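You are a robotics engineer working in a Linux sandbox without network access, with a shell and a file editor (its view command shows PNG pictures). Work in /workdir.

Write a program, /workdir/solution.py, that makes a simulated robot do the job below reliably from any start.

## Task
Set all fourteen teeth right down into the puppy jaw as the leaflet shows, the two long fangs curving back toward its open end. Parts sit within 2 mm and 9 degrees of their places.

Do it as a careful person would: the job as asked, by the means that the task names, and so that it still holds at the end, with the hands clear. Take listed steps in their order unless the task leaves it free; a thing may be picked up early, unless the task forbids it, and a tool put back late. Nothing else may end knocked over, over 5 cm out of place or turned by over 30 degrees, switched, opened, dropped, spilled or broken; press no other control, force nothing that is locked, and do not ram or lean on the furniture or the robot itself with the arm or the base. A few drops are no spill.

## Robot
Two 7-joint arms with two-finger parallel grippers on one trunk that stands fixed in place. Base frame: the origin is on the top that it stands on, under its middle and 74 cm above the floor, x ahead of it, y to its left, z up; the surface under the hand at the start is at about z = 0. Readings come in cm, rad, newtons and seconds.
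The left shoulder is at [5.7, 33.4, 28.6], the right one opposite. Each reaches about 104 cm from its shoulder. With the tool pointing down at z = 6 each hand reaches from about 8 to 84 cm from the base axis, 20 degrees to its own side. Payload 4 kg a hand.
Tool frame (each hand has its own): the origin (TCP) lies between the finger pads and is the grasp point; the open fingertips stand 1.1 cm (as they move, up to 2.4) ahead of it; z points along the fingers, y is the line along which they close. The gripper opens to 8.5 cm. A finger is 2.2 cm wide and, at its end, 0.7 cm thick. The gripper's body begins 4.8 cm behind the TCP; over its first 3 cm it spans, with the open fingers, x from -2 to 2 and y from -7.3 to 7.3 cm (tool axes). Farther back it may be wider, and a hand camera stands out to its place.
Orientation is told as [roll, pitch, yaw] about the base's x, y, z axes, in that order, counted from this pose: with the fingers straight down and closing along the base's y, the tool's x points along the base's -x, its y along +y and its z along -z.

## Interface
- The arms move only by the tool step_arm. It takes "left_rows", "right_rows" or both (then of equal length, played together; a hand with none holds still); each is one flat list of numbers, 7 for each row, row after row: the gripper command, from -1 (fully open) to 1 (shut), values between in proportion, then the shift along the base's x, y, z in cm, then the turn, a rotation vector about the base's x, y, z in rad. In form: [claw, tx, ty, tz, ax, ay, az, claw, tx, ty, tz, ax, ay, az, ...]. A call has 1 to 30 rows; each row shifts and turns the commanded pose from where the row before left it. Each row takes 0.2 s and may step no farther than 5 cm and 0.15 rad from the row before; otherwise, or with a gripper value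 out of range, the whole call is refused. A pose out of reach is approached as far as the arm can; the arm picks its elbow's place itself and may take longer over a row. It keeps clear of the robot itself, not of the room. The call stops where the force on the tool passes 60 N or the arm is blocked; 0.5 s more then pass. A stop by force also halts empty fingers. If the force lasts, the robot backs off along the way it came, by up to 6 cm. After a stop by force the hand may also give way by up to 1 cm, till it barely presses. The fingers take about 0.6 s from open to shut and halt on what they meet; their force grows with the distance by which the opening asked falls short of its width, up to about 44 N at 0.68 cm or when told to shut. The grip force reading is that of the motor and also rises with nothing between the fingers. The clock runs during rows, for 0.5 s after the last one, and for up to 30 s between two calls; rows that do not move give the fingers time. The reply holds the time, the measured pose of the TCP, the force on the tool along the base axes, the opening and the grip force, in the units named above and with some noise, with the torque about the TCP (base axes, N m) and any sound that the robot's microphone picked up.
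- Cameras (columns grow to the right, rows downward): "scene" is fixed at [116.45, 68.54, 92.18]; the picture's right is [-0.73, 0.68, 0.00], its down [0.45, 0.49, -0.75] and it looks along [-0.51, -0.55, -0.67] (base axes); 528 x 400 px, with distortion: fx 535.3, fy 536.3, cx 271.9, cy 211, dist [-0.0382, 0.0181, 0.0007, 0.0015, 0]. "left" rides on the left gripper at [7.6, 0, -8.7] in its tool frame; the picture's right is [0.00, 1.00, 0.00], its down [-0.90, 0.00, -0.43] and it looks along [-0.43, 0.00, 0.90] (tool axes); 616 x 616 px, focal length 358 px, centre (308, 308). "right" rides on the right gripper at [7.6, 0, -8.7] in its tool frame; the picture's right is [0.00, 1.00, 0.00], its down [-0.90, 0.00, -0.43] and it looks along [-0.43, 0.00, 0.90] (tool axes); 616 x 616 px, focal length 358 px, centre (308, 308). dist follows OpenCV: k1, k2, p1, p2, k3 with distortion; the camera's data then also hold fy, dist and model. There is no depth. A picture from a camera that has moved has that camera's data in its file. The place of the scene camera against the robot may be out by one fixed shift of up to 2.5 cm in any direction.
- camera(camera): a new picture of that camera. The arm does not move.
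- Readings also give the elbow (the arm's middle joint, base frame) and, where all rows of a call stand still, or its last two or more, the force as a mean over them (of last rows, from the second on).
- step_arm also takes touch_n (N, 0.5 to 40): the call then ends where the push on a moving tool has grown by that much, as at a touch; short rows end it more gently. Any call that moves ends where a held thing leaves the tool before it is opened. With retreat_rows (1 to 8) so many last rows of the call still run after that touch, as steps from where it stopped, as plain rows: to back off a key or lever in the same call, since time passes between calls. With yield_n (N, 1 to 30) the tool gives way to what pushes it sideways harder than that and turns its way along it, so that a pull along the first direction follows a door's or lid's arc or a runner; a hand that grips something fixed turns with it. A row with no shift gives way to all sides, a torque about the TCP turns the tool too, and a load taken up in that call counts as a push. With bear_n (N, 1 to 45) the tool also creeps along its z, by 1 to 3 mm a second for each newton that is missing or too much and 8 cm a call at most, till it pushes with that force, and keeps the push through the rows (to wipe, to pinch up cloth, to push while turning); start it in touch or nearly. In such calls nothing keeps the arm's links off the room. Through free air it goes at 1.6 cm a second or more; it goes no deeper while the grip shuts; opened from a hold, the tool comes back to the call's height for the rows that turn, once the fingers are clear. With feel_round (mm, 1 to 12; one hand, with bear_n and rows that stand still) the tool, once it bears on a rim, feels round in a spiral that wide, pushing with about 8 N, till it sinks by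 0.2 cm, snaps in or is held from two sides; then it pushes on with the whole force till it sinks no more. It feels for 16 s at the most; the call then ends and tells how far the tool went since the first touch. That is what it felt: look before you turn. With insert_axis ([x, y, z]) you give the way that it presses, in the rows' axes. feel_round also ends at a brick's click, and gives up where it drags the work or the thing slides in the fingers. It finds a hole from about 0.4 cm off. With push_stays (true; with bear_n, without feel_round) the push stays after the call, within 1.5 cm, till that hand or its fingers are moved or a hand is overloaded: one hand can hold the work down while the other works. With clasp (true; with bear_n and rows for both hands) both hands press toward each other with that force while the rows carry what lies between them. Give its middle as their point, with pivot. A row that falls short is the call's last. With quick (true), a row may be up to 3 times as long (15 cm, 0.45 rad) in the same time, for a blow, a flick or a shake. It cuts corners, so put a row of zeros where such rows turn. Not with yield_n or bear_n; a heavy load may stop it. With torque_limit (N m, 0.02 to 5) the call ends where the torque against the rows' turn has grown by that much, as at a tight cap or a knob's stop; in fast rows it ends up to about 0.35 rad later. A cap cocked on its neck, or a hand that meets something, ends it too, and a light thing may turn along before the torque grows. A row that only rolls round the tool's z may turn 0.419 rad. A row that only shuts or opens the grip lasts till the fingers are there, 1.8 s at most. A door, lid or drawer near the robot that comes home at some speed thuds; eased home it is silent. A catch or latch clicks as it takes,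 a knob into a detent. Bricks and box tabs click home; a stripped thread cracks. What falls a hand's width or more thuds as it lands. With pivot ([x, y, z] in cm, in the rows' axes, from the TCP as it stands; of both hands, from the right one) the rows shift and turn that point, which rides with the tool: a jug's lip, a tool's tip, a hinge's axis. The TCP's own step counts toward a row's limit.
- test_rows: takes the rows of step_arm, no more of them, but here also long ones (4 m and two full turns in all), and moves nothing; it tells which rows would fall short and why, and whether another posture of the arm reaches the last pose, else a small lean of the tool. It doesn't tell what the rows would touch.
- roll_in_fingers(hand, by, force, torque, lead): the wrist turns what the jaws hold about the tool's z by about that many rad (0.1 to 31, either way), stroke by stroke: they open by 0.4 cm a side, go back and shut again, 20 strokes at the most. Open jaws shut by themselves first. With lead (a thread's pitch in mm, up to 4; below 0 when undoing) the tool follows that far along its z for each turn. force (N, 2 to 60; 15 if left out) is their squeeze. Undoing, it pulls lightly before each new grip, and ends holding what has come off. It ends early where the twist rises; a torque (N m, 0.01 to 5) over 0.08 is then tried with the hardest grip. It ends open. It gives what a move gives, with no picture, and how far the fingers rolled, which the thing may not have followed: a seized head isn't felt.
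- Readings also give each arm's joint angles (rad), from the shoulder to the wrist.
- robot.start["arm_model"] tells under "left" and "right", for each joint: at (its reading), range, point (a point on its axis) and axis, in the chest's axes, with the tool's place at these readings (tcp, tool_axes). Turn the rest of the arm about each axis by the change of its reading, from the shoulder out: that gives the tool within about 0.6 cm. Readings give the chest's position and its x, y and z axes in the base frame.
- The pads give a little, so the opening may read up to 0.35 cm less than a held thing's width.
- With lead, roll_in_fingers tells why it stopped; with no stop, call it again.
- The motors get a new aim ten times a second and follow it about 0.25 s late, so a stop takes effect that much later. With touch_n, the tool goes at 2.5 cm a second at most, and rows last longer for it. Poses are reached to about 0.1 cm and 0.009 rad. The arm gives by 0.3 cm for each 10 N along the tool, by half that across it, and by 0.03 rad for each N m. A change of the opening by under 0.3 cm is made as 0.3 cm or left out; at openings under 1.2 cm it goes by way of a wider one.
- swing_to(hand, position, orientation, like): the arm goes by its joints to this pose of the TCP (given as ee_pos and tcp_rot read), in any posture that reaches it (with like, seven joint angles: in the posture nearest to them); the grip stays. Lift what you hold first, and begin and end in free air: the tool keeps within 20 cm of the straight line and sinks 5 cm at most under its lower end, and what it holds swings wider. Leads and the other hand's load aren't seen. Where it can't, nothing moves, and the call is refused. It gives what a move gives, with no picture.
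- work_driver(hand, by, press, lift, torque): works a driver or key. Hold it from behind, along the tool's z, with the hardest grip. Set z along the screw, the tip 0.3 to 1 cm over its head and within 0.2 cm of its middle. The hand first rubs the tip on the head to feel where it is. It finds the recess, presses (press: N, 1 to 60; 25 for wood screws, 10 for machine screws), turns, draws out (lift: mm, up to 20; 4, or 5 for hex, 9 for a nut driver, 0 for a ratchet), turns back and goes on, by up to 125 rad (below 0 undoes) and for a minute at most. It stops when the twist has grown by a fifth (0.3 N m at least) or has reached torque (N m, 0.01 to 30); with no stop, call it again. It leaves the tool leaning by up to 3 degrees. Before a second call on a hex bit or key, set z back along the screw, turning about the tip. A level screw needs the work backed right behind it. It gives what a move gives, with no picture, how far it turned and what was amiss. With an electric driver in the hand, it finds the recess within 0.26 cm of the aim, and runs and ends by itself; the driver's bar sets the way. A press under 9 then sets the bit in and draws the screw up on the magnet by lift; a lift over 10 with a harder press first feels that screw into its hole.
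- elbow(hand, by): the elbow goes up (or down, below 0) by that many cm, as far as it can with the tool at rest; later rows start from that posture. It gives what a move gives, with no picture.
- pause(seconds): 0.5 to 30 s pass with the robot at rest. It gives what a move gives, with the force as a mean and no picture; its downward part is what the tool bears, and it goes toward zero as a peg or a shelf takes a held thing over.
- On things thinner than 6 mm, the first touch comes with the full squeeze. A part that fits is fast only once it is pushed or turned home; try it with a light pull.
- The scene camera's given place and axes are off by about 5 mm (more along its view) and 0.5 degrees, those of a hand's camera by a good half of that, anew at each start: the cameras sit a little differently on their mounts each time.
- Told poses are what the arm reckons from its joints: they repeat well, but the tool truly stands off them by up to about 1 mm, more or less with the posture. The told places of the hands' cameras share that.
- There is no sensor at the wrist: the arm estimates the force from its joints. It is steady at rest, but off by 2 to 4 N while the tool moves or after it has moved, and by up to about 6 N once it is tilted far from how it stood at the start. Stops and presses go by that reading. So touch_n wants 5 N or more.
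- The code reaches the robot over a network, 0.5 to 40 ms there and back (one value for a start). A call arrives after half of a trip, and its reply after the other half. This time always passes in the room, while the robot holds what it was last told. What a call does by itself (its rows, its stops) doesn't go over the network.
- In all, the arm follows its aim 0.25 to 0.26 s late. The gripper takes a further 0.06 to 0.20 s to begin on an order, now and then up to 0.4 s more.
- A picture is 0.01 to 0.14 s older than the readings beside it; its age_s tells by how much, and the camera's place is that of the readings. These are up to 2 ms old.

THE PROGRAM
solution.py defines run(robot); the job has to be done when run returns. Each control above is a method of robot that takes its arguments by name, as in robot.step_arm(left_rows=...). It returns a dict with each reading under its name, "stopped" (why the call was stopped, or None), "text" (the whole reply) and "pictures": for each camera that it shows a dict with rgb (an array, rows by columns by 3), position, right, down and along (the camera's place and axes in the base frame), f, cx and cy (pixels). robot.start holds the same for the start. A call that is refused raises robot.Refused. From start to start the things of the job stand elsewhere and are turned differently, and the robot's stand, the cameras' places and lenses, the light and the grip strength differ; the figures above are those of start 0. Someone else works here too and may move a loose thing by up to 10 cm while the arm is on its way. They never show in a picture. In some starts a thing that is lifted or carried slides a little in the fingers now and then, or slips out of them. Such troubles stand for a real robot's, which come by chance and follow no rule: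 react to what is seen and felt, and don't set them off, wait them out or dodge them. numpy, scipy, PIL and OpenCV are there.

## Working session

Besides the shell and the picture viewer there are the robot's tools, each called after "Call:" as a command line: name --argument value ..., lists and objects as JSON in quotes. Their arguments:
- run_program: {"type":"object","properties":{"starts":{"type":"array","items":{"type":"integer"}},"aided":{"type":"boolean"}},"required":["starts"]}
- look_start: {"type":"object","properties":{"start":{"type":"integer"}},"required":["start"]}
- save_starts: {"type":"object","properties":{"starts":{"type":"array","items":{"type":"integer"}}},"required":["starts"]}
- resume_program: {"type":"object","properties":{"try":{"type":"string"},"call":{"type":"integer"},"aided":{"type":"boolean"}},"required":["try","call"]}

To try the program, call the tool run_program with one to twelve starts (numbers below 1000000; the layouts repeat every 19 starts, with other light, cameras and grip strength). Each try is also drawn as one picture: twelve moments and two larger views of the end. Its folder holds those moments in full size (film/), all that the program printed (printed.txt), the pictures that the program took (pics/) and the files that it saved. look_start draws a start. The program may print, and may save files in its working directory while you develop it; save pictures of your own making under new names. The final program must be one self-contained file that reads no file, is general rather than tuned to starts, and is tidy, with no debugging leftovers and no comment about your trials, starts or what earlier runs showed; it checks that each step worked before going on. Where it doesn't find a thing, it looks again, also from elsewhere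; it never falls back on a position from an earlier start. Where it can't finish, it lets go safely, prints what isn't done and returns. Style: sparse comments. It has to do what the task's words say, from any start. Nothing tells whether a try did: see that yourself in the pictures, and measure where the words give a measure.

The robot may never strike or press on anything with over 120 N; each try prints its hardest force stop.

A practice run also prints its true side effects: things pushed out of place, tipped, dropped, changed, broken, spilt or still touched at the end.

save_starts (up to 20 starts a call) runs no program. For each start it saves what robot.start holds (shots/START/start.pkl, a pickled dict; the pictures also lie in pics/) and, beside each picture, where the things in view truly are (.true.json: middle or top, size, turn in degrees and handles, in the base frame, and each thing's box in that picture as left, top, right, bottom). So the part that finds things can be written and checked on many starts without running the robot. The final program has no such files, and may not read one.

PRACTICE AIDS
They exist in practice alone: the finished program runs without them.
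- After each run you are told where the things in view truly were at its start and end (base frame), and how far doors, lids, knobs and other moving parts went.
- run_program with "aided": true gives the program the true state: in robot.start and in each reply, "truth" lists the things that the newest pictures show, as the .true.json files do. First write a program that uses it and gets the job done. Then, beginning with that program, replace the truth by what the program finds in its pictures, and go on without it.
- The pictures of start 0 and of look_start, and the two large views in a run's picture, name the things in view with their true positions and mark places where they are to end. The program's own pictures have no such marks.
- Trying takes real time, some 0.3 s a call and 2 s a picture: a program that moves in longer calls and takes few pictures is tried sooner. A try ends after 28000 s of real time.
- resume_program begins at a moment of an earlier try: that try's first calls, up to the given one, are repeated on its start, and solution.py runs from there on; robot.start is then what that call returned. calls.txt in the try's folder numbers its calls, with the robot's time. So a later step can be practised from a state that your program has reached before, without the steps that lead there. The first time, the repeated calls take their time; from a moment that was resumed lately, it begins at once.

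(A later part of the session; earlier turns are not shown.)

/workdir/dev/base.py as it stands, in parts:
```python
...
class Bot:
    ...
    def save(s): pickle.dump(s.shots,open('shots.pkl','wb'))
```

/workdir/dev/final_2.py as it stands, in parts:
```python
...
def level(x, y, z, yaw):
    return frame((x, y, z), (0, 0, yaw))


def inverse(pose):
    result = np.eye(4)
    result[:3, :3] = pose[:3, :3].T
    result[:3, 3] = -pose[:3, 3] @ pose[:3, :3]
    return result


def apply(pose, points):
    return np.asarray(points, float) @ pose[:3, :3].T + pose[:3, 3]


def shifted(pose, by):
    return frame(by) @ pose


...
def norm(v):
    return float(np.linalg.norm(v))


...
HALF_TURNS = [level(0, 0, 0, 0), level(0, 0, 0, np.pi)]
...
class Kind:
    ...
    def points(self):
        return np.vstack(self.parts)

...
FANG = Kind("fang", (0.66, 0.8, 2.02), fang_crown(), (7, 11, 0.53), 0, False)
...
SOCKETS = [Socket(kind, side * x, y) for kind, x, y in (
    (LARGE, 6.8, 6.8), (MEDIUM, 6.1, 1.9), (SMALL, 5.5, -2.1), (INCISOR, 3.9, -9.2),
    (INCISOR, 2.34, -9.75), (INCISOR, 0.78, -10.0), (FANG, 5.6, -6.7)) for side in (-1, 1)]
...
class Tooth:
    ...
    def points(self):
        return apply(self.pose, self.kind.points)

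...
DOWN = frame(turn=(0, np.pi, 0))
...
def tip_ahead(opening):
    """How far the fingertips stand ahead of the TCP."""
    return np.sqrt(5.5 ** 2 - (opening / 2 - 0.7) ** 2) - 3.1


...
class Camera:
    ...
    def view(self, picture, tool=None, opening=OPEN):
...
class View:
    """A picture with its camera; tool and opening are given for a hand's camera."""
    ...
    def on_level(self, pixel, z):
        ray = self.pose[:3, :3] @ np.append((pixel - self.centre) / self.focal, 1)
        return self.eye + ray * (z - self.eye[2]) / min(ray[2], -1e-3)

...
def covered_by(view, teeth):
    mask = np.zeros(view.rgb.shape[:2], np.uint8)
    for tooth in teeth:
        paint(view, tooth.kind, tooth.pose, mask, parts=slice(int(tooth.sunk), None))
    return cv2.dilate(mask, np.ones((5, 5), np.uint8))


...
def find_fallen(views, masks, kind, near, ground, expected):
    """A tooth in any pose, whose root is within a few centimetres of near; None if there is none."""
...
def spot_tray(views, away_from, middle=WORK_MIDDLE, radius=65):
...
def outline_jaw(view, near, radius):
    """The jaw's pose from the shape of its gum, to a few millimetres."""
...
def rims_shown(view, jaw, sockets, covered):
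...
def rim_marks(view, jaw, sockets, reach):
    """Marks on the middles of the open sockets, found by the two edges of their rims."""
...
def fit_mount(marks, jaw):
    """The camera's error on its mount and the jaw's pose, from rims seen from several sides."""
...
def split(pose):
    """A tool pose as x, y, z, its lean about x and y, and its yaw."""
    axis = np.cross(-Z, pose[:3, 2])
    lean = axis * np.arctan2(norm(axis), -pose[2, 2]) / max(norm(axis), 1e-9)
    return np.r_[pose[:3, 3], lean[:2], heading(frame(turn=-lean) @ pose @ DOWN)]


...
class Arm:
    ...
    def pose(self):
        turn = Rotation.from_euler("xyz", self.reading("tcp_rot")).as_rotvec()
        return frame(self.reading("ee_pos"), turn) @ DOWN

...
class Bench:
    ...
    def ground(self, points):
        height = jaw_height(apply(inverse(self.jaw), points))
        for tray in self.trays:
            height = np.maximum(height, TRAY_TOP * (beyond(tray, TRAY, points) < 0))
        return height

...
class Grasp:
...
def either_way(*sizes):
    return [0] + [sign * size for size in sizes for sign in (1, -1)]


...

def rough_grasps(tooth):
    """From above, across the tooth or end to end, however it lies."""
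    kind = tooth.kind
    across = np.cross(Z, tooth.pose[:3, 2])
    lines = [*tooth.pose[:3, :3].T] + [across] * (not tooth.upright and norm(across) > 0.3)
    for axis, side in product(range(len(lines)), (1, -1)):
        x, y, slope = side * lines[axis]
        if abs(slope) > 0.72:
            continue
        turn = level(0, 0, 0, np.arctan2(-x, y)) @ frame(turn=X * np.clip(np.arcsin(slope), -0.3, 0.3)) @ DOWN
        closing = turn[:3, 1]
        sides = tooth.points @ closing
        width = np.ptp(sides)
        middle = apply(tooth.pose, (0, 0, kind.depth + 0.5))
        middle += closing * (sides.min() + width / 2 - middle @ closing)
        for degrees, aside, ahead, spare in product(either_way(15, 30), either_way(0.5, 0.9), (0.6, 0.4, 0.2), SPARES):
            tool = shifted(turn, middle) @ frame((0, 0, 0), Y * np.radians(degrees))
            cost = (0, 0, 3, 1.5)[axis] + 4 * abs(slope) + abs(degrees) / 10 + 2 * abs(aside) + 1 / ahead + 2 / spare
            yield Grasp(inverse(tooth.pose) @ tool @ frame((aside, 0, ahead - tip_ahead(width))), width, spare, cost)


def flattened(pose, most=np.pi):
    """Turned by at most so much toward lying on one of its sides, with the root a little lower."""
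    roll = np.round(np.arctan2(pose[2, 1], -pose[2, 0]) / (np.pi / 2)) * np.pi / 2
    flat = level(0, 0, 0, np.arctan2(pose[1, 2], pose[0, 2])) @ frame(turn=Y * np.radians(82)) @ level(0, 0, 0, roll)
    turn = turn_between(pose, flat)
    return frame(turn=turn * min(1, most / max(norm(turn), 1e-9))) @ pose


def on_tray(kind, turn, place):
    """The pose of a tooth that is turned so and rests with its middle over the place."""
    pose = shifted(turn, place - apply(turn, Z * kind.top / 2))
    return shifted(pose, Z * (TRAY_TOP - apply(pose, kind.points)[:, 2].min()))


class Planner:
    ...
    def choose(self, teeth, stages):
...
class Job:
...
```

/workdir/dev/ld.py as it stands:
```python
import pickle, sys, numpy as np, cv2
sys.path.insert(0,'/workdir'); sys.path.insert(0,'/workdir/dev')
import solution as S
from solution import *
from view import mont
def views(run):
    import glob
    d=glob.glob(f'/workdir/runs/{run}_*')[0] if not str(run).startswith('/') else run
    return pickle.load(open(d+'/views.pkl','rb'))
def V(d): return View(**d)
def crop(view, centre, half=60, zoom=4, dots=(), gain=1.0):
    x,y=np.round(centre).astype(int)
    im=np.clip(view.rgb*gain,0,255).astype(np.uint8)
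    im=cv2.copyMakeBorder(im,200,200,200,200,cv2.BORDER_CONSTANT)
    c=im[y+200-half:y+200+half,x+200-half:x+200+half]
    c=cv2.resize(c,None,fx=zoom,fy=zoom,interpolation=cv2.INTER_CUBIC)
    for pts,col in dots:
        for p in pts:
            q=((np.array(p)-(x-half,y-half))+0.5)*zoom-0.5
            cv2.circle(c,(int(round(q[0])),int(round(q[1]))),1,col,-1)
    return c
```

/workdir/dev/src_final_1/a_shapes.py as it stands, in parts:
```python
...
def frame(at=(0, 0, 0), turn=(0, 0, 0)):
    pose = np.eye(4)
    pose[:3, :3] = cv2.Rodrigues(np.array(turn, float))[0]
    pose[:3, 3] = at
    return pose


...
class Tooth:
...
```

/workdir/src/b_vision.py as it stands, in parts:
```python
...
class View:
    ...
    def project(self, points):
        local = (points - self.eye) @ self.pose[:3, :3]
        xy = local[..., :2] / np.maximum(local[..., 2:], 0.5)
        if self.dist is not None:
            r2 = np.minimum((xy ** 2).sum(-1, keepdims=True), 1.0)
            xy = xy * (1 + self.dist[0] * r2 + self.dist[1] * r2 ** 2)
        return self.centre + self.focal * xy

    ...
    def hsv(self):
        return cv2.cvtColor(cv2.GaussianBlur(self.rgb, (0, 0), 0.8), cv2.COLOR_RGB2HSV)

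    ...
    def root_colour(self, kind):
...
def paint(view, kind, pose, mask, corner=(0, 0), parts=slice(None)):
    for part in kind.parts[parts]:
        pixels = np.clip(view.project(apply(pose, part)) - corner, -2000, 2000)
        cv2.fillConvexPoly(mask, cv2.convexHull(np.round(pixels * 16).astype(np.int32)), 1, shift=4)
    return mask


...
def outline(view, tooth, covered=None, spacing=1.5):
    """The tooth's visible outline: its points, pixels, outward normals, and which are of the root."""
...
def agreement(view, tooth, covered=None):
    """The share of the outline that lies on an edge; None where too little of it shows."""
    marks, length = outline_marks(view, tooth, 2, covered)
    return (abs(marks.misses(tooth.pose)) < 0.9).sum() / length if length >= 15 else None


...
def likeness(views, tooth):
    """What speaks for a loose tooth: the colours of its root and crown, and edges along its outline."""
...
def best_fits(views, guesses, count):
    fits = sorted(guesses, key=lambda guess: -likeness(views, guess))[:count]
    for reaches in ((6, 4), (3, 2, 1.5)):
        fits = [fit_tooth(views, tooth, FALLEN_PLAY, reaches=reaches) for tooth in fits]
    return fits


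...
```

View /workdir/dev/long_20000_1.png

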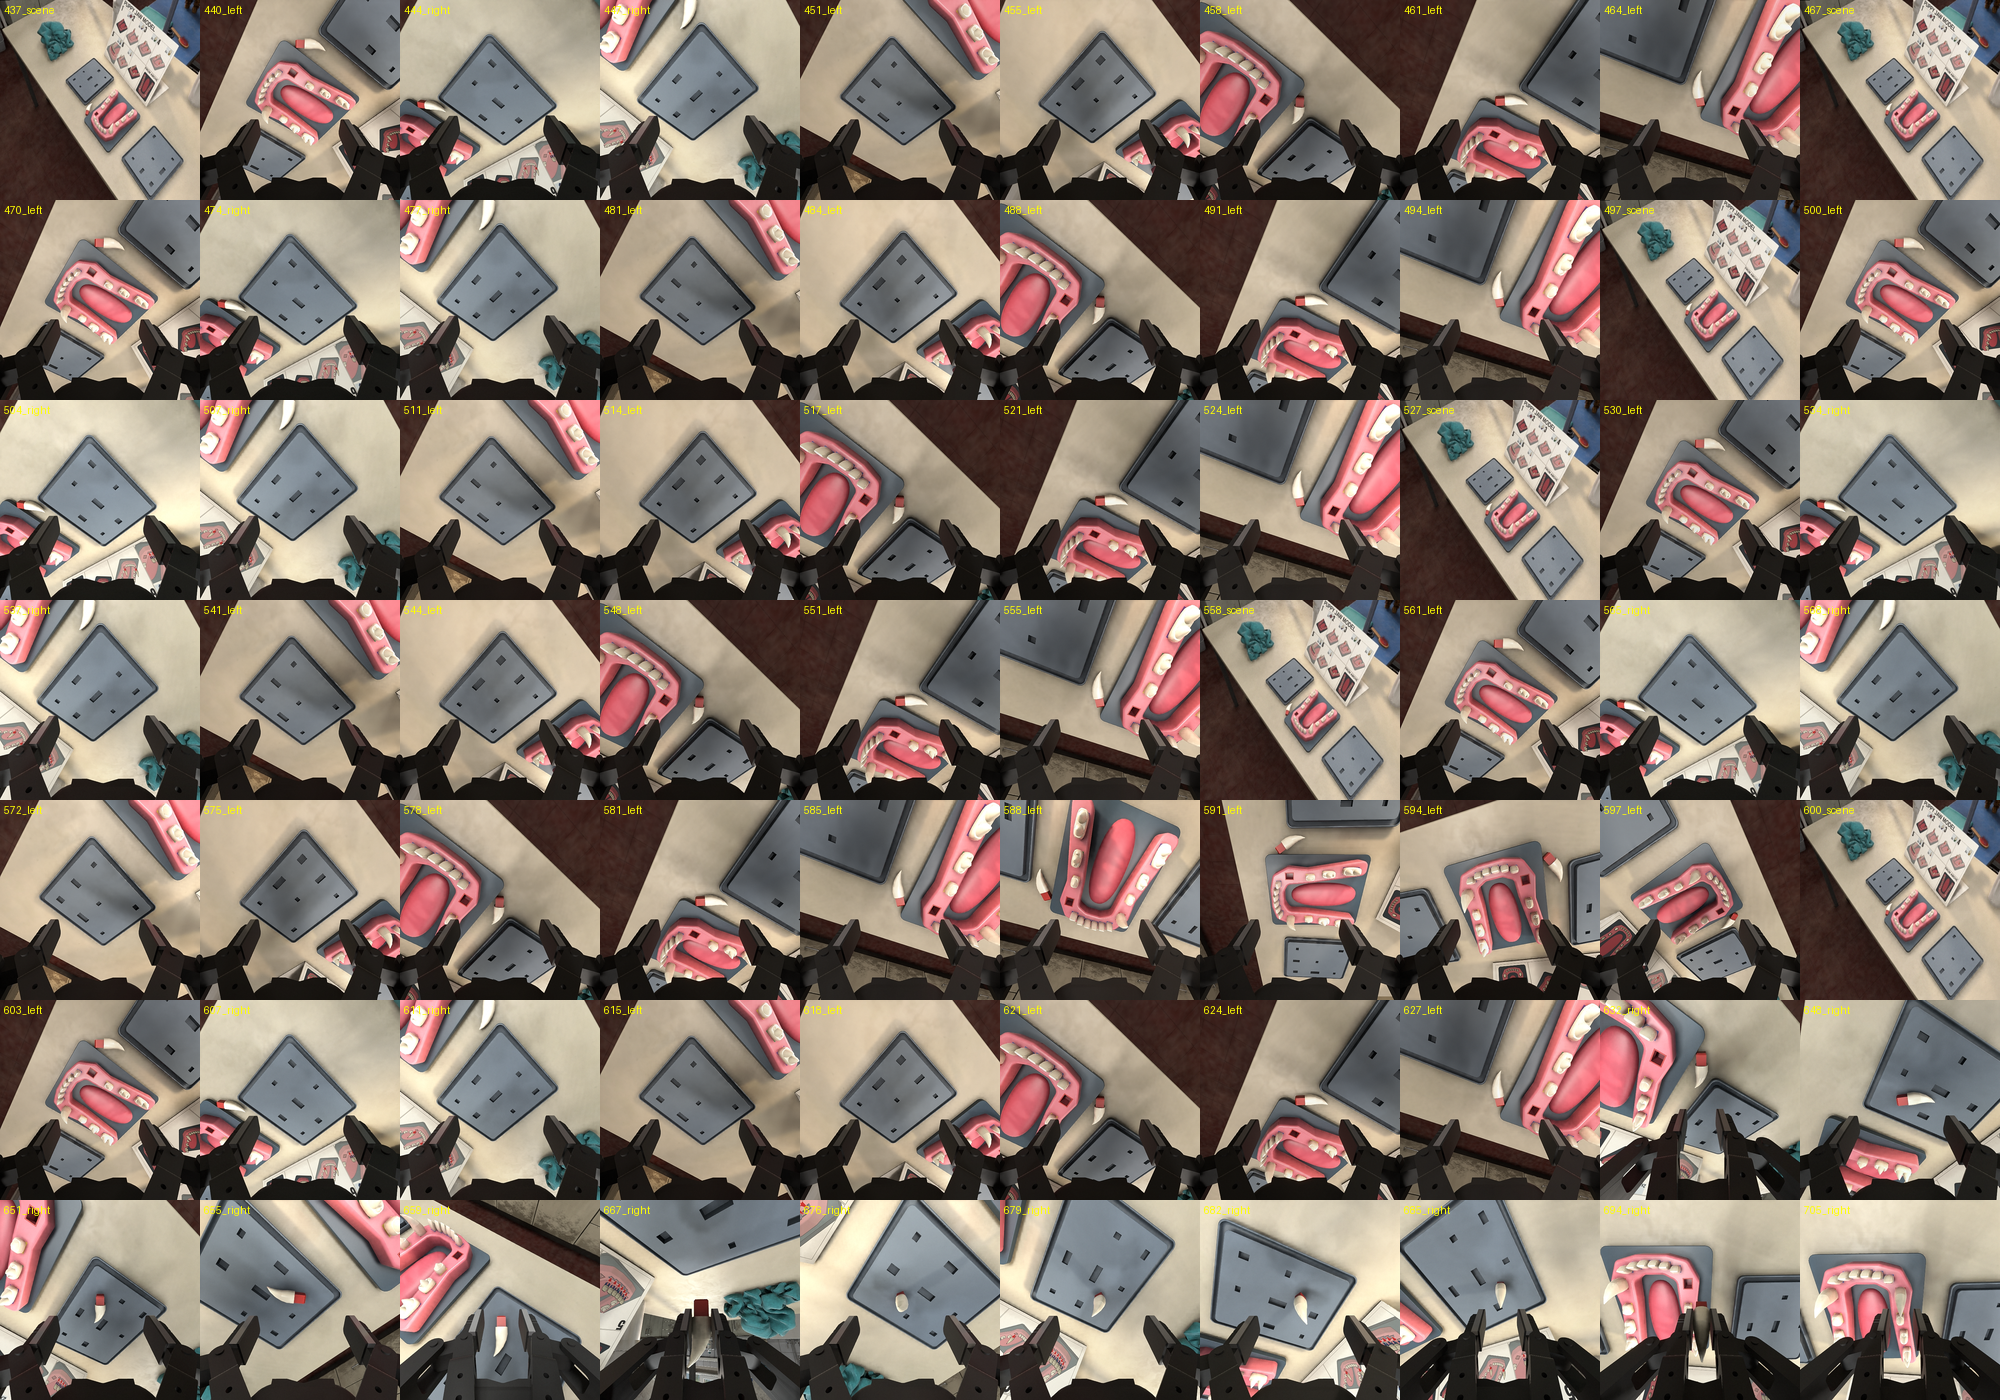

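```bash
cd /workdir && sed -n 586,634p solution.py; sed -n 664,692p solution.py; ls runs/033_start20000/pics/*.png | xargs -n1 basename | sed 's/.png//' | tr '\n' ' '; awk '$1>=335 && $1<=352' runs/033_start20000/calls.txt | tr '\n' ';'
```

```text
    return total / len(views)


def root_blobs(view, kind, covered):
    """The middles of the patches of a root's colour, with their areas."""
    mask = ((view.root_colour(kind) > 0.5) & (covered == 0)).astype(np.uint8)
    mask = cv2.morphologyEx(mask, cv2.MORPH_OPEN, np.ones((4, 4), np.uint8))
    _, _, stats, middles = cv2.connectedComponentsWithStats(mask)
    return [(middle, s[4]) for middle, s in zip(middles[1:], stats[1:]) if s[4] < 3000]


def best_fits(views, guesses, count):
    fits = sorted(guesses, key=lambda guess: -likeness(views, guess))[:count]
    for reaches in ((6, 4), (3, 2, 1.5)):
        fits = [fit_tooth(views, tooth, FALLEN_PLAY, reaches=reaches) for tooth in fits]
    return fits


def find_fallen(views, masks, kind, near, ground, expected):
    """A tooth in any pose, whose root is within a few centimetres of near; None if there is none."""
    steps = np.arange(-2.6, 2.61, 0.2)
    places = near + np.array(list(product(steps, repeat=3)))
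    places = places[places[:, 2] > 0.2].reshape(-1, 1, 3)
    blurred = [cv2.GaussianBlur(view.root_colour(kind) / (1 + 6 * mask), (0, 0), 7) for view, mask in zip(views, masks)]
    merit = np.prod([sample(image, view.project(places)) + 0.02 for image, view in zip(blurred, views)], axis=0)
    root = places[merit.argmax(), 0]
    turns = np.arange(0, np.pi if kind.two_way else 2 * np.pi, np.pi / 12)
    lying = []
    for tilt, yaws in ((25, 8), (55, 16), (80, 24), (100, 24), (125, 16), (160, 6)):
        for yaw, roll in product(np.arange(yaws) * 2 * np.pi / yaws, turns[::3]):
            turn = Rotation.from_euler("ZYZ", (yaw, np.radians(tilt), roll)).as_rotvec()
            lying.append(Tooth(kind, frame(root, turn) @ frame((0, 0, -0.45 * kind.depth)), False))
    standing = [slid_to_fit(view, Tooth(kind, level(*place[:2], z, yaw), False), 30)
                for place, yaw, view in product((root, near), turns, views)
                for z in set(ground(place + rectangle(0, 1, 1)).round(1))]
    fits = best_fits(views, lying, 12) + best_fits(views, standing, 6) + best_fits(views, expected, 1)
    for rounds_left in (2, 1, 0):
        tooth = max(fits, key=lambda fit: likeness(views, fit))
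        share = np.mean([agreement(view, tooth) or 0 for view in views])
        if share > 0.8 or likeness(views, tooth) < -1.5 or not rounds_left:
            break
        nearby = [Tooth(kind, shifted(tooth.pose @ level(0, 0, z, roll), side * 0.4), False)
                  for z, roll, side in product((-0.5, 0, 0.5), turns[::2], (X, -X, Y, -Y, Z, -Z))]
        fits = [tooth] + best_fits(views, nearby, 10)
    return tooth if share > 0.62 and likeness(views, tooth) > 0.2 else None


# ---------------------------------------------------------------- jaw and trays

            best = level(*places[np.unravel_index(merit.argmax(), merit.shape)], z, yaw)
    return best, best_merit


def draw_gum():
    gum = np.zeros((360, 360), np.uint8)
    cv2.fillPoly(gum, [np.round((GUM + 18) * 160).astype(np.int32)], 1, shift=4)
    x, y = np.meshgrid(np.arange(360) / 10 - 18, np.arange(360) / 10 - 18)
    outside = cv2.distanceTransform(1 - gum, cv2.DIST_L2, 5) / 10
    tongue = (x / 3.2) ** 2 + ((y - 1.8) / 8) ** 2 < 1
    weights = gum - 1.0 * ((outside > 0.2) & (outside < 2.5) & ~tongue)
    for socket in SOCKETS:
        half_x, half_y, _ = socket.kind.root
        weights[(abs(x - socket.x) < half_x + RIM) & (abs(y - socket.y) < half_y + RIM)] = -2
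    return outside, weights.astype(np.float32)


GUM_DISTANCE, GUM_WEIGHTS = draw_gum()


def jaw_height(points):
    """The height of the jaw's surface over the table, at points in its frame."""
    xy = points[:, :2]
    tongue = 1 - (xy[:, 0] / 3.2) ** 2 - ((xy[:, 1] - 1.8) / 8) ** 2
    height = PLATE_TOP * (abs(xy) < PLATE).all(1) + TONGUE_HEIGHT * np.sqrt(np.maximum(tongue, 0))
    return np.where(sample(GUM_DISTANCE, (xy[None] + 18) * 10)[0] < 0.4, GUM_TOP, height)


def gum_stencil(xy):
000_left 000_right 000_scene 007_scene 012_left 015_left 019_left 022_left 028_right 031_right 035_right 038_right 044_left 047_left 052_right 056_right 059_right 069_right 082_right 087_left 097_left 109_left 113_left 122_left 135_left 138_left 147_left 160_left 163_left 172_left 184_left 189_right 197_right 210_right 213_right 222_right 234_right 239_left 247_left 259_left 262_left 271_left 283_left 286_left 294_left 306_left 309_left 318_left 329_left 333_left 341_left 353_left 356_left 364_left 376_left 379_left 390_scene 393_left 397_right 400_right 405_left 409_left 412_left 415_left 418_left 421_left 424_left 427_left 431_left 434_left 437_scene 440_left 444_right 447_right 451_left 455_left 458_left 461_left 464_left 467_scene 470_left 474_right 477_right 481_left 484_left 488_left 491_left 494_left 497_scene 500_left 504_right 507_right 511_left 514_left 517_left 521_left 524_left 527_scene 530_left 534_right 537_right 541_left 544_left 548_left 551_left 555_left 558_scene 561_left 565_right 568_right 572_left 575_left 578_left 581_left 585_left 588_left 591_left 594_left 597_left 600_scene 603_left 607_right 611_right 615_left 618_left 621_left 624_left 627_left 632_right 648_right 651_right 655_right 659_right 667_right 676_right 679_right 682_right 685_right 694_right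 705_right 709_left 712_left 716_left 719_left 335 488.2 s test_rows;336 491.1 s step_arm;337 491.1 s camera;338 494.0 s step_arm;339 494.7 s step_arm;340 495.4 s step_arm;341 498.2 s step_arm;342 499.5 s step_arm;343 500.6 s step_arm;344 503.6 s step_arm;345 505.2 s step_arm;346 511.6 s step_arm;347 511.7 s camera;348 511.9 s test_rows;349 517.0 s step_arm;350 517.0 s camera;351 523.1 s step_arm;352 523.1 s test_rows;
```

```bash
cd /workdir && cat dev/fake.py | head -60; sed -n 1,40p dev/p8.py; awk '$1>=386 && $1<=393 || $1>=575 && $1<=600' runs/033_start20000/calls.txt | tr '\n' ';'; ls shots | head -30
```

```text
from ld import *
import json, time
class Fake:
    Refused=KeyError
    def __init__(s,n): s.start=pickle.load(open(f'/workdir/shots/{n}/start.pkl','rb'))
    def test_rows(s,**k): return {'text':'ok'}
def truth(n):
    return json.load(open(f'/workdir/shots/{n}/pics/000_scene.true.json'))
from p1 import *
from ld import V
import pickle
vs=pickle.load(open('/workdir/runs/022_start6/views.pkl','rb'))
job,tooth,s=setup(6,1,np.random.default_rng(0)); b=job.bench
b.jaw=level(38.7,4.35,4.4,np.radians(-23.5)); b.filled={}
for last,near in ((43,(49.4,5.35,2.2)),(53,(49.65,4.84,1.8)),(71,(48.9,3.88,2)),(97,(48.57,4.07,2)),(121,(48.51,4.24,2)),(127,(49.49,4.27,2)),(209,(48.95,3.81,2)),(236,(48.52,4.1,2))):
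    t0=time.time()
    t=find_fallen([V(vs[i]) for i in range(last-2,last+1)],LARGE,np.array(near),b)
    print(last,S.LOG[-1],f'{time.time()-t0:.1f}s')
    if t: keep=t
b.loose.append(keep)
for st in (0,1,2):
    p=job.planner.choose([keep],(st,)); print(st,p and split(p.take))
vs=pickle.load(open('/workdir/runs/021_start21/views.pkl','rb'))
job,tooth,s=setup(2,12,np.random.default_rng(0)); b=job.bench
for last,near in ((191,(49.16,10.87,3.4)),(322,(48.5,11.47,2)),(337,(50.28,11.7,2)),(353,(50.83,11.3,2))):
    t0=time.time()
    t=find_fallen([V(vs[i]) for i in range(last-2,last+1)],FANG,np.array(near),b)
    print(last,S.LOG[-1],f'{time.time()-t0:.1f}s')
386 570.1 s camera;387 570.2 s test_rows;388 574.3 s step_arm;389 574.3 s camera;390 585.3 s step_arm;391 591.2 s step_arm;392 591.2 s camera;393 591.4 s test_rows;575 944.8 s test_rows;576 949.0 s step_arm;577 949.0 s camera;578 963.6 s step_arm;579 963.6 s test_rows;580 968.6 s step_arm;581 968.6 s camera;582 972.8 s step_arm;583 973.5 s step_arm;584 974.2 s step_arm;585 975.5 s step_arm;586 976.9 s step_arm;587 978.0 s step_arm;588 980.3 s step_arm;589 984.1 s step_arm;590 984.8 s step_arm;591 985.5 s step_arm;592 988.7 s step_arm;593 989.8 s step_arm;594 991.1 s step_arm;595 991.1 s test_rows;596 996.6 s step_arm;597 996.7 s camera;598 996.7 s test_rows;599 1000.8 s step_arm;600 1000.8 s camera;0
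1
10
11
12
13
14
15
16
17
18
19
2
20
21
22
23
24
25
26
27
28
29
3
30
31
32
33
34
35
```

Call:
save_starts --starts '[20000]'

```text
shots/20000: start.pkl, pics/000_scene.true.json, pics/000_right.true.json, pics/000_left.true.json
```

```bash
cd /workdir && cat > dev/q1.py <<'E'
import sys, pickle, json, importlib.util, time
import numpy as np, cv2
from PIL import Image
spec=importlib.util.spec_from_file_location('S', sys.argv[1] if len(sys.argv)>1 else 'dev/final_2.py'); S=importlib.util.module_from_spec(spec); sys.modules['S']=S; spec.loader.exec_module(S)
np.set_printoptions(precision=2, suppress=True, linewidth=200)
class Fake:
    Refused=KeyError
    def __init__(s,n): s.start=pickle.load(open(f'/workdir/shots/{n}/start.pkl','rb'))
    def test_rows(s,**k): return {'text':'ok'}
V=pickle.load(open('runs/027_start815523/views.pkl','rb'))
cam_in_tool=S.inverse(V[12]['tool'])@S.View(**V[12]).told
job=S.Job(Fake(20000)); b=job.bench; b.use=lambda arm:None
cam=b.arms[0].camera
def load(n,opening=8.5):
    p=json.load(open(f'runs/033_start20000/pics/{n}_left.json')); p['rgb']=np.array(Image.open(f'runs/033_start20000/pics/{n}_left.png').convert('RGB'))
    v=cam.view(p,None,opening); v.tool=v.told@S.inverse(cam_in_tool); return v
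jaw=S.level(50.6,7.6,4.4,np.pi/2); marks=[]
for n in ('012','015','019','022'):
    v=load(n); jaw=S.outline_jaw(v,jaw[:2,3],13)
    marks.append(S.rim_marks(v,jaw,S.rims_shown(v,jaw,S.SOCKETS,S.covered_by(v,[])),0.4))
cam.mount,b.jaw=S.fit_mount(marks,jaw)
b.trays=[S.level(45.8,-17.8,S.TRAY_TOP,np.radians(91)),S.level(48.6,33.9,S.TRAY_TOP,np.radians(86))]
for a in b.arms: a.calibrated=True
b.filled={s:S.HALF_TURNS[0] for s in S.SOCKETS if not (s.kind is S.FANG and S.apply(b.jaw,s.mouth)[1]<7)}
teeth=[]
for ns in (('458','461','464'),('488','491','494'),('517','521','524'),('548','551','555'),('578','581','585'),('621','624','627')):
    vs=[load(n) for n in ns]
    v=vs[1]; near=v.on_level(v.centre,1.0)
    t=S.find_fallen(vs,map(b.explained,vs),S.FANG,near,b.ground,teeth[-1:])
    teeth.append(t)
    print(ns,t.root,t.pose[:3,2],t.pose[:3,1],'low %.2f'%t.points[:,2].min())
pickle.dump(dict(jaw=b.jaw,trays=b.trays,poses=[t.pose for t in teeth]),open('dev/case_20000.pkl','wb'))
others=b.seated
for t in teeth:
    b.loose=[t]
    for st in (1,2):
        t0=time.time()
        takes=list(S.islice(job.planner.takes(t,st,others),50))
        plans=list(S.islice(job.planner.plans([t],st),400))
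        p=job.planner.choose([t],(st,))
        print(st,'takes',len(takes),'plans',len(plans),'chosen',p and (p.arm.name,S.split(p.take)),'%.1fs'%(time.time()-t0))
E
python3 dev/q1.py
```

```text
Traceback (most recent call last):
  File "/workdir/dev/q1.py", line 31, in <module>
    print(ns,t.root,t.pose[:3,2],t.pose[:3,1],'low %.2f'%t.points[:,2].min())
             ^^^^^^
AttributeError: 'NoneType' object has no attribute 'root'
```

```bash
cd /workdir && python3 - <<'E'
s=open('dev/q1.py').read()
head=s[:s.index('teeth=[]')]
open('dev/q0.py','w').write(head)
open('dev/q2.py','w').write('''exec(open('dev/q0.py').read())
import inspect
src=inspect.getsource(S.find_fallen).replace("return tooth if share > 0.62 and likeness(views, tooth) > 0.2 else None","print('   share %.2f like %.2f'%(share,likeness(views,tooth)),[round(agreement(v,tooth) or 0,2) for v in views],'root guess',root); return tooth")
exec(src,S.__dict__)
rows=[];prev=[];poses=[]
for ns in (('427','431','434'),('458','461','464'),('488','491','494'),('517','521','524'),('548','551','555'),('578','581','585'),('621','624','627')):
    vs=[load(n) for n in ns]
    v=vs[1]; near=v.on_level(v.centre,1.0)
    for exp in ([],prev):
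        t=S.find_fallen(vs,map(b.explained,vs),S.FANG,near,b.ground,exp)
        print(ns,len(exp),t.root,t.pose[:3,2],t.pose[:3,1],'low %.2f'%t.points[:,2].min())
    prev=[t]; poses.append(t.pose)
    tiles=[]
    for v in vs:
        c=v.project(t.middle).round().astype(int); o=c-70
        im=cv2.resize(np.clip(v.rgb,0,255).astype(np.uint8)[o[1]:o[1]+140,o[0]:o[0]+140],None,fx=4,fy=4,interpolation=cv2.INTER_CUBIC)
        for p in S.outline(v,t)[1]: cv2.circle(im,tuple(((p-o+.5)*4).astype(int).tolist()),1,(0,255,0),-1)
        tiles.append(im)
    rows.append(np.hstack(tiles))
Image.fromarray(np.vstack(rows[:2])).save('dev/q2.png')
pickle.dump(dict(jaw=b.jaw,trays=b.trays,poses=poses),open('dev/case_20000.pkl','wb'))
''')
E
python3 dev/q2.py
```

```text
   share 0.46 like 0.59 [np.float64(0.38), np.float64(0.45), np.float64(0.54)] root guess [59.81 -2.97  1.4 ]
('427', '431', '434') 0 [57.29 -4.99  0.01] [-0.02  0.02  1.  ] [-0.96 -0.27 -0.02] low -1.03
   share 0.46 like 0.59 [np.float64(0.38), np.float64(0.45), np.float64(0.54)] root guess [59.81 -2.97  1.4 ]
('427', '431', '434') 0 [57.29 -4.99  0.01] [-0.02  0.02  1.  ] [-0.96 -0.27 -0.02] low -1.03
   share 0.48 like 0.48 [np.float64(0.47), np.float64(0.43), np.float64(0.54)] root guess [60.  -3.   1.2]
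('458', '461', '464') 0 [57.31 -5.01 -0.04] [-0.01  0.04  1.  ] [-0.97 -0.24  0.  ] low -1.07
   share 0.46 like 0.59 [np.float64(0.49), np.float64(0.43), np.float64(0.46)] root guess [60.  -3.   1.2]
('458', '461', '464') 1 [57.08 -5.17 -0.07] [0.03 0.1  0.99] [-0.93 -0.36  0.07] low -1.16
   share 0.87 like 1.86 [np.float64(0.83), np.float64(0.96), np.float64(0.82)] root guess [59.85 -3.    1.4 ]
('488', '491', '494') 0 [59.3  -3.62  0.91] [-0.83 -0.55 -0.01] [-0.55  0.83 -0.06] low -0.05
   share 0.48 like 0.63 [np.float64(0.44), np.float64(0.43), np.float64(0.59)] root guess [59.85 -3.    1.4 ]
('488', '491', '494') 1 [56.99 -5.23 -0.1 ] [0.07 0.11 0.99] [-0.94 -0.34  0.11] low -1.21
   share 0.87 like 1.74 [np.float64(0.85), np.float64(0.93), np.float64(0.83)] root guess [60.01 -2.96  1.4 ]
('517', '521', '524') 0 [59.31 -3.62  0.95] [-0.83 -0.55 -0.01] [-0.55  0.83 -0.05] low -0.01
   share 0.47 like 0.53 [np.float64(0.41), np.float64(0.4), np.float64(0.6)] root guess [60.01 -2.96  1.4 ]
('517', '521', '524') 1 [57.1  -5.18  0.08] [0.03 0.09 1.  ] [-0.93 -0.37  0.06] low -1.01
   share 0.87 like 1.74 [np.float64(0.87), np.float64(0.9), np.float64(0.82)] root guess [59.86 -2.98  1.2 ]
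('548', '551', '555') 0 [59.3  -3.61  0.96] [-0.83 -0.55 -0.01] [-0.55  0.83 -0.04] low -0.01
   share 0.47 like 0.46 [np.float64(0.44), np.float64(0.39), np.float64(0.58)] root guess [59.86 -2.98  1.2 ]
('548', '551', '555') 1 [57.05 -5.24 -0.08] [0.06 0.11 0.99] [-0.95 -0.3   0.09] low -1.18
   share 0.46 like 0.56 [np.float64(0.46), np.float64(0.45), np.float64(0.48)] root guess [59.87 -3.02  1.4 ]
('578', '581', '585') 0 [57.18 -5.08 -0.06] [0.03 0.08 1.  ] [-0.94 -0.33  0.06] low -1.13
   share 0.51 like 0.59 [np.float64(0.48), np.float64(0.46), np.float64(0.58)] root guess [59.87 -3.02  1.4 ]
('578', '581', '585') 1 [56.92 -5.22 -0.09] [0.1  0.1  0.99] [-0.94 -0.3   0.12] low -1.20
   share 0.45 like 0.56 [np.float64(0.38), np.float64(0.44), np.float64(0.53)] root guess [59.96 -3.07  1.4 ]
('621', '624', '627') 0 [57.3  -5.01  0.03] [-0.02  0.05  1.  ] [-0.97 -0.24 -0.01] low -1.01
   share 0.51 like 0.50 [np.float64(0.48), np.float64(0.41), np.float64(0.64)] root guess [59.96 -3.07  1.4 ]
('621', '624', '627') 1 [56.62 -5.3  -0.45] [0.21 0.1  0.97] [-0.91 -0.34  0.23] low -1.59
```

View /workdir/dev/q2.png

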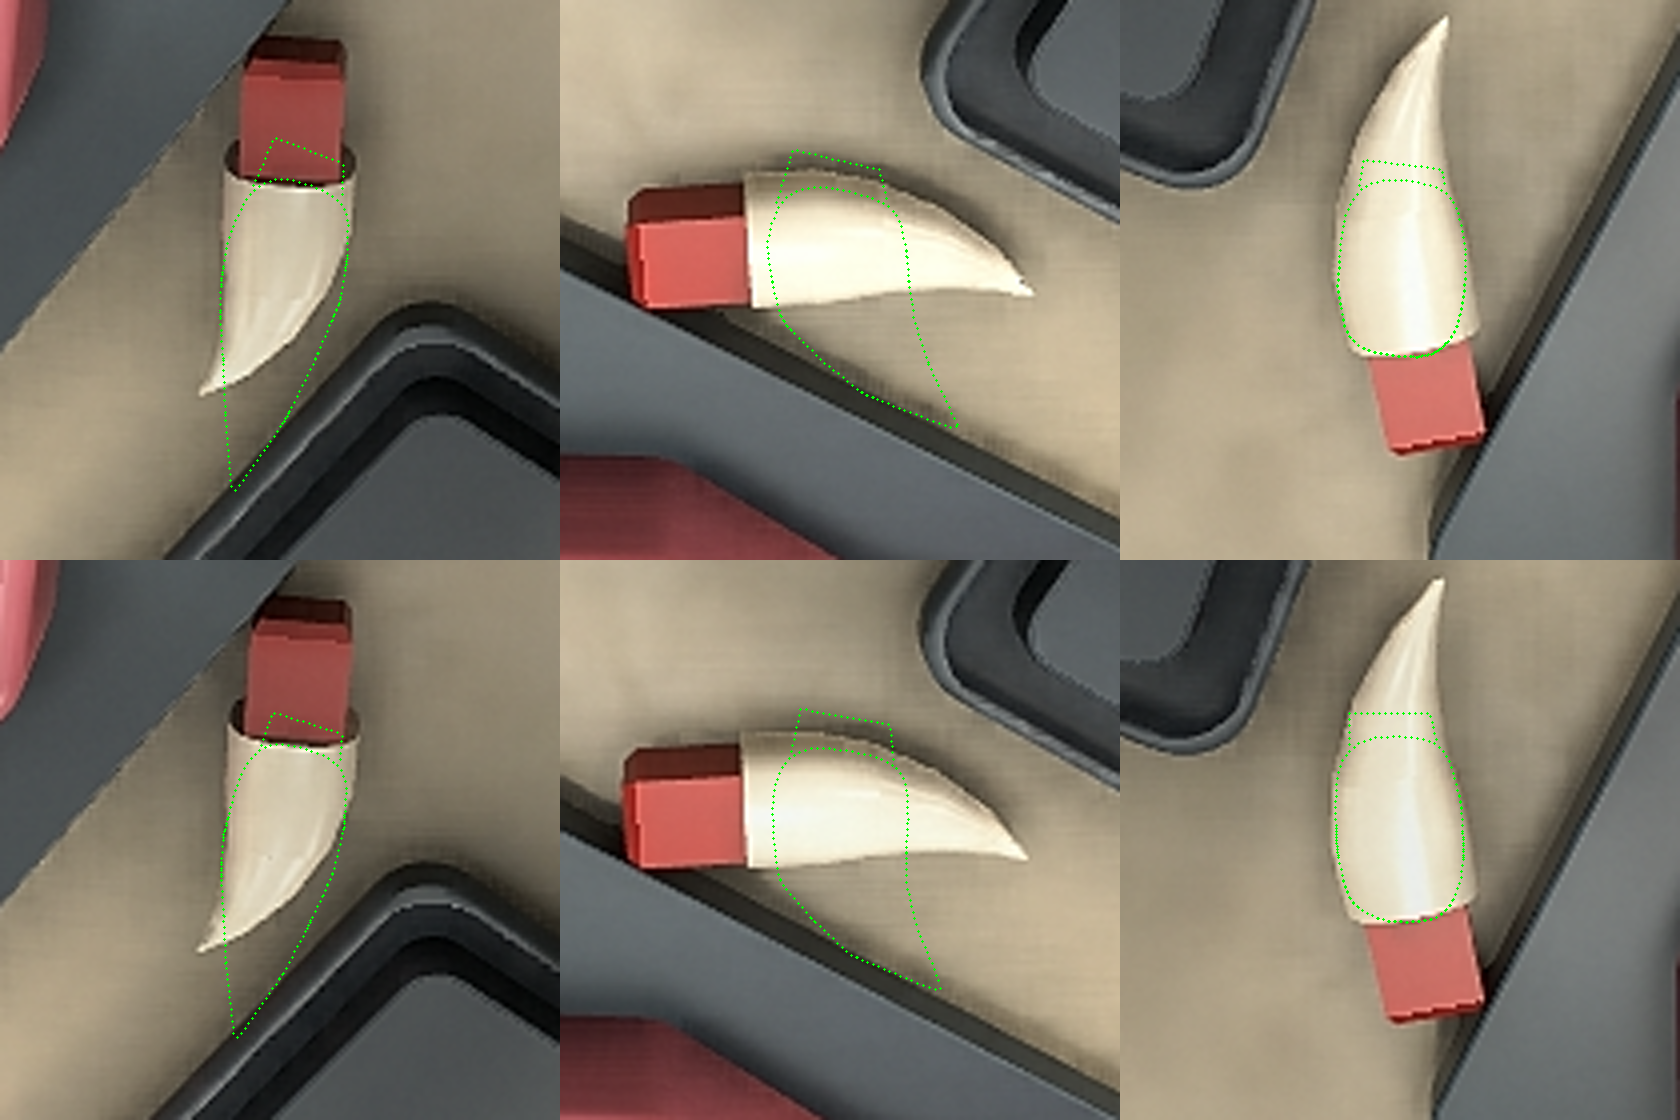

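```bash
cd /workdir && cat > dev/q3.py <<'E'
exec(open('dev/q0.py').read())
for n in ('044','047','087','097'): load(n)
print('gains',cam.TABLE/np.median(cam.tints[:9],axis=0))
vs=[load(n) for n in ('517','521','524')]
turn=np.array([[0,0,0],[-0.55,0.83,-0.05],[-0.83,-0.55,-0.01]]); turn[0]=np.cross(turn[1],turn[2])
pose=S.frame((59.31,-3.62,0.95),S.Rotation.from_matrix(turn.T).as_rotvec())@S.frame((0,0,-1.01))
t0=S.Tooth(S.FANG,pose,False); poses=[]
for ns in (('427','431','434'),('458','461','464'),('488','491','494'),('517','521','524'),('548','551','555'),('578','581','585'),('621','624','627')):
    vs=[load(n) for n in ns]
    t=S.best_fits(vs,[t0],1)[0]; poses.append(t.pose)
    hs=[]
    for v in vs:
        m=S.paint(v,S.FANG,t.pose,np.zeros(v.rgb.shape[:2],np.uint8),parts=slice(1))
        m=cv2.erode(m,np.ones((5,5),np.uint8))>0
        h=v.hsv[m].copy(); h[:,0]=(h[:,0]+180)%360-180
        hs.append(np.r_[np.median(h,axis=0),v.root_colour(S.FANG)[m].mean()])
    print(ns,t.root,'like %.2f'%S.likeness(vs,t),*hs)
    near=vs[1].on_level(vs[1].centre,1.0)
    f=S.find_fallen(vs,map(b.explained,vs),S.FANG,near,b.ground,[]); print('   found',f and f.root, 'aimed at',near)
pickle.dump(dict(jaw=b.jaw,trays=b.trays,poses=poses),open('dev/case_20000.pkl','wb'))
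others=b.seated
for pose in poses:
    t=S.Tooth(S.FANG,pose,False); b.loose=[t]
    for st in (1,2):
        t0=time.time()
        takes=list(S.islice(job.planner.takes(t,st,others),50))
        plans=list(S.islice(job.planner.plans([t],st),400))
        p=job.planner.choose([t],(st,))
        print(st,'takes',len(takes),'plans',len(plans),'chosen',p and (p.arm.name,S.split(p.take)),'%.1fs'%(time.time()-t0))
E
python3 dev/q3.py
```

```text
gains [0.99 1.   0.98]
('427', '431', '434') [59.3  -3.6   0.91] like 2.10 [  3.83   0.56 146.58   0.41] [  4.26   0.57 209.8    0.47] [  5.92   0.48 212.71   0.01]
   found None aimed at [59.41 -4.57  1.  ]
('458', '461', '464') [59.29 -3.62  0.92] like 1.74 [  3.98   0.54 146.45   0.27] [  4.31   0.57 205.11   0.43] [  5.84   0.48 201.43   0.02]
   found None aimed at [59.4 -3.8  1. ]
('488', '491', '494') [59.3  -3.62  0.92] like 1.78 [  4.05   0.54 155.54   0.31] [  4.3    0.56 216.77   0.4 ] [  5.77   0.49 218.78   0.02]
   found [59.3  -3.62  0.91] aimed at [59.45 -3.8   1.  ]
('517', '521', '524') [59.3  -3.62  0.95] like 1.66 [  4.1    0.54 149.18   0.3 ] [  4.3    0.56 204.09   0.4 ] [  5.88   0.48 227.72   0.02]
   found [59.31 -3.62  0.95] aimed at [59.41 -3.76  1.  ]
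('548', '551', '555') [59.3  -3.61  0.96] like 1.67 [  4.08   0.54 148.35   0.26] [  4.3    0.56 206.98   0.39] [  5.75   0.49 218.73   0.03]
   found [59.3  -3.62  0.96] aimed at [59.46 -3.78  1.  ]
('578', '581', '585') [59.29 -3.61  0.92] like 1.68 [  4.13   0.53 156.56   0.26] [  4.32   0.56 212.87   0.4 ] [  5.86   0.48 218.29   0.02]
   found None aimed at [59.47 -3.82  1.  ]
('621', '624', '627') [59.3  -3.61  0.96] like 1.79 [  3.95   0.54 154.18   0.3 ] [  4.35   0.56 203.32   0.39] [  5.74   0.48 210.66   0.03]
   found None aimed at [59.36 -3.67  1.  ]
1 takes 0 plans 0 chosen None 1.0s
2 takes 0 plans 0 chosen None 2.3s
1 takes 0 plans 0 chosen None 1.0s
2 takes 0 plans 0 chosen None 2.3s
1 takes 0 plans 0 chosen None 1.0s
2 takes 0 plans 0 chosen None 2.3s
1 takes 0 plans 0 chosen None 1.0s
2 takes 0 plans 0 chosen None 2.3s
1 takes 0 plans 0 chosen None 1.0s
2 takes 0 plans 0 chosen None 2.3s
1 takes 0 plans 0 chosen None 1.0s
2 takes 0 plans 0 chosen None 2.3s
1 takes 0 plans 0 chosen None 1.0s
2 takes 3 plans 400 chosen ('right', array([57.71, -4.51,  3.28, -0.14,  0.22, -2.56])) 3.9s
```

```bash
cd /workdir && cat > dev/q4.py <<'E'
import sys, pickle, json, importlib.util, time, collections
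import numpy as np
spec=importlib.util.spec_from_file_location('S', sys.argv[1]); S=importlib.util.module_from_spec(spec); sys.modules['S']=S; spec.loader.exec_module(S)
np.set_printoptions(precision=2, suppress=True, linewidth=200)
class Fake:
    Refused=KeyError
    def __init__(s,n): s.start=pickle.load(open(f'/workdir/shots/{n}/start.pkl','rb'))
    def test_rows(s,**k): return {'text':'ok'}
def bench(n):
    job=S.Job(Fake(n)); b=job.bench; b.use=lambda arm:None
    v=[b.scene.view(job.bench.robot.start['pictures']['scene'])]
    T=json.load(open(f'shots/{n}/pics/000_scene.true.json')); T=T if isinstance(T,list) else T['things']
    j=[t for t in T if t['name']=='puppy jaw'][0]; b.jaw=S.level(*j['centre'][:2],4.4,np.radians(j['yaw']))
    teeth=[t for t in T if 'tooth' in t['name']]
    b.trays=[]
    while len(b.trays)<2 and (t:=S.spot_tray(v,[b.jaw]+b.trays)) is not None: b.trays.append(t)
    for a in b.arms: a.calibrated=S.norm(b.jaw[:2,3]-a.shoulder[:2])<68
    return job
def sample(job,rng):
    b=job.bench
    k=rng.integers(14); kind=S.SOCKETS[k].kind
    b.filled={s:S.HALF_TURNS[0] for s in S.SOCKETS[:k]}
    while True:
        tray=b.trays[rng.integers(len(b.trays))]
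        a=S.apply(tray,(rng.uniform(-6,6),rng.uniform(-8,8),0)); c=S.apply(b.jaw,S.SOCKETS[k].mouth)
        p=a+(c-a)*rng.uniform(0.2,1.1)+np.r_[rng.normal(0,2,2),0]
        turn=S.level(0,0,0,rng.uniform(0,6.3))@S.frame(turn=S.Y*np.radians(85))@S.level(0,0,0,np.pi*rng.integers(2)+(np.pi/2)*(kind is S.INCISOR and rng.random()<0.7))
        pose=S.on_tray(kind,turn,p)
        g=b.ground(S.apply(pose,kind.points))
        if np.ptp(g)<0.01 and g[0]<1.5:
            return S.Tooth(kind,S.shifted(pose,S.Z*(g[0]-S.TRAY_TOP)),False),g[0]
if __name__=='__main__':
    res=[]
    for n in range(19):
        job=bench(n); b=job.bench
        if len(b.trays)<2: continue
        rng=np.random.default_rng(n)
        for i in range(int(sys.argv[2])):
            t,g=sample(job,rng); b.loose=[t]; t0=time.time()
            st=next((st for st in (1,2) if any(job.planner.takes(t,st,b.seated))),None)
            res.append((n,i,t.kind.name,round(float(g),1),st,time.time()-t0))
    print(len(res),collections.Counter((r[3],r[4]) for r in res))
    print('none',[r[:4] for r in res if r[4] is None]); print('max time %.1f'%max(r[5] for r in res))
E
python3 - <<'E'
s=open('/workdir/dev/final_2.py').read()
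old=s[s.index('def rough_grasps'):s.index('def flattened')]
new='''def rough_grasps(tooth):
    """From above, across the tooth or end to end, however it lies; in a tight place also askew."""
    kind = tooth.kind
    across = np.cross(Z, tooth.pose[:3, 2])
    lines = [*tooth.pose[:3, :3].T] + [across] * (not tooth.upright and norm(across) > 0.3)
    heights = (0.5, 1.5) if kind is FANG else (0.5,)
    for axis, side, askew, height in product(range(len(lines)), (1, -1), either_way(0.25), heights):
        x, y, slope = side * lines[axis]
        if abs(slope) > 0.72:
            continue
        turn = level(0, 0, 0, np.arctan2(-x, y) + askew) @ frame(turn=X * np.clip(np.arcsin(slope), -0.3, 0.3)) @ DOWN
        closing = turn[:3, 1]
        middle = apply(tooth.pose, (0, 0, kind.depth + height))
        sides = tooth.points[abs((tooth.points - middle) @ turn[:3, 0]) < 2] @ closing
        width = np.ptp(sides)
        middle += closing * (sides.min() + width / 2 - middle @ closing)
        for degrees, aside, ahead, spare in product(either_way(15, 30), either_way(0.5, 0.9), (0.6, 0.4, 0.2), SPARES):
            tool = shifted(turn, middle) @ frame((0, 0, 0), Y * np.radians(degrees))
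            cost = ((0, 0, 3, 1.5)[axis] + 4 * abs(slope) + 20 * abs(askew) + height + abs(degrees) / 10
                    + 2 * abs(aside) + 1 / ahead + 2 / spare)
            yield Grasp(inverse(tooth.pose) @ tool @ frame((aside, 0, ahead - tip_ahead(width))), width, spare, cost)


'''
open('/workdir/dev/try_grasp.py','w').write(s.replace(old,new))
E
(OMP_NUM_THREADS=1 python3 dev/q4.py dev/final_2.py 10 > /tmp/a.txt 2>&1 &); OMP_NUM_THREADS=1 python3 dev/q4.py dev/try_grasp.py 10 > /tmp/b.txt 2>&1; cat /tmp/a.txt /tmp/b.txt
```

```text
190 Counter({(0.0, 2): 86, (0.0, 1): 71, (0.0, None): 22, (1.4, 2): 10, (1.4, None): 1})
none [(0, 5, 'fang', 0.0), (0, 7, 'incisor', 0.0), (0, 8, 'medium cheek tooth', 0.0), (1, 4, 'incisor', 0.0), (1, 5, 'incisor', 0.0), (1, 7, 'incisor', 0.0), (4, 0, 'incisor', 0.0), (6, 6, 'large cheek tooth', 0.0), (6, 7, 'incisor', 0.0), (6, 9, 'large cheek tooth', 0.0), (8, 3, 'incisor', 0.0), (8, 4, 'large cheek tooth', 0.0), (8, 5, 'incisor', 0.0), (8, 9, 'medium cheek tooth', 0.0), (9, 5, 'incisor', 0.0), (10, 0, 'incisor', 0.0), (10, 6, 'incisor', 1.4), (11, 3, 'incisor', 0.0), (12, 1, 'incisor', 0.0), (12, 2, 'small cheek tooth', 0.0), (13, 0, 'fang', 0.0), (15, 9, 'incisor', 0.0), (16, 5, 'incisor', 0.0)]
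max time 1.4
190 Counter({(0.0, 2): 104, (0.0, 1): 71, (1.4, 2): 10, (0.0, None): 4, (1.4, None): 1})
none [(1, 4, 'incisor', 0.0), (1, 5, 'incisor', 0.0), (6, 6, 'large cheek tooth', 0.0), (10, 6, 'incisor', 1.4), (11, 3, 'incisor', 0.0)]
max time 3.6
```

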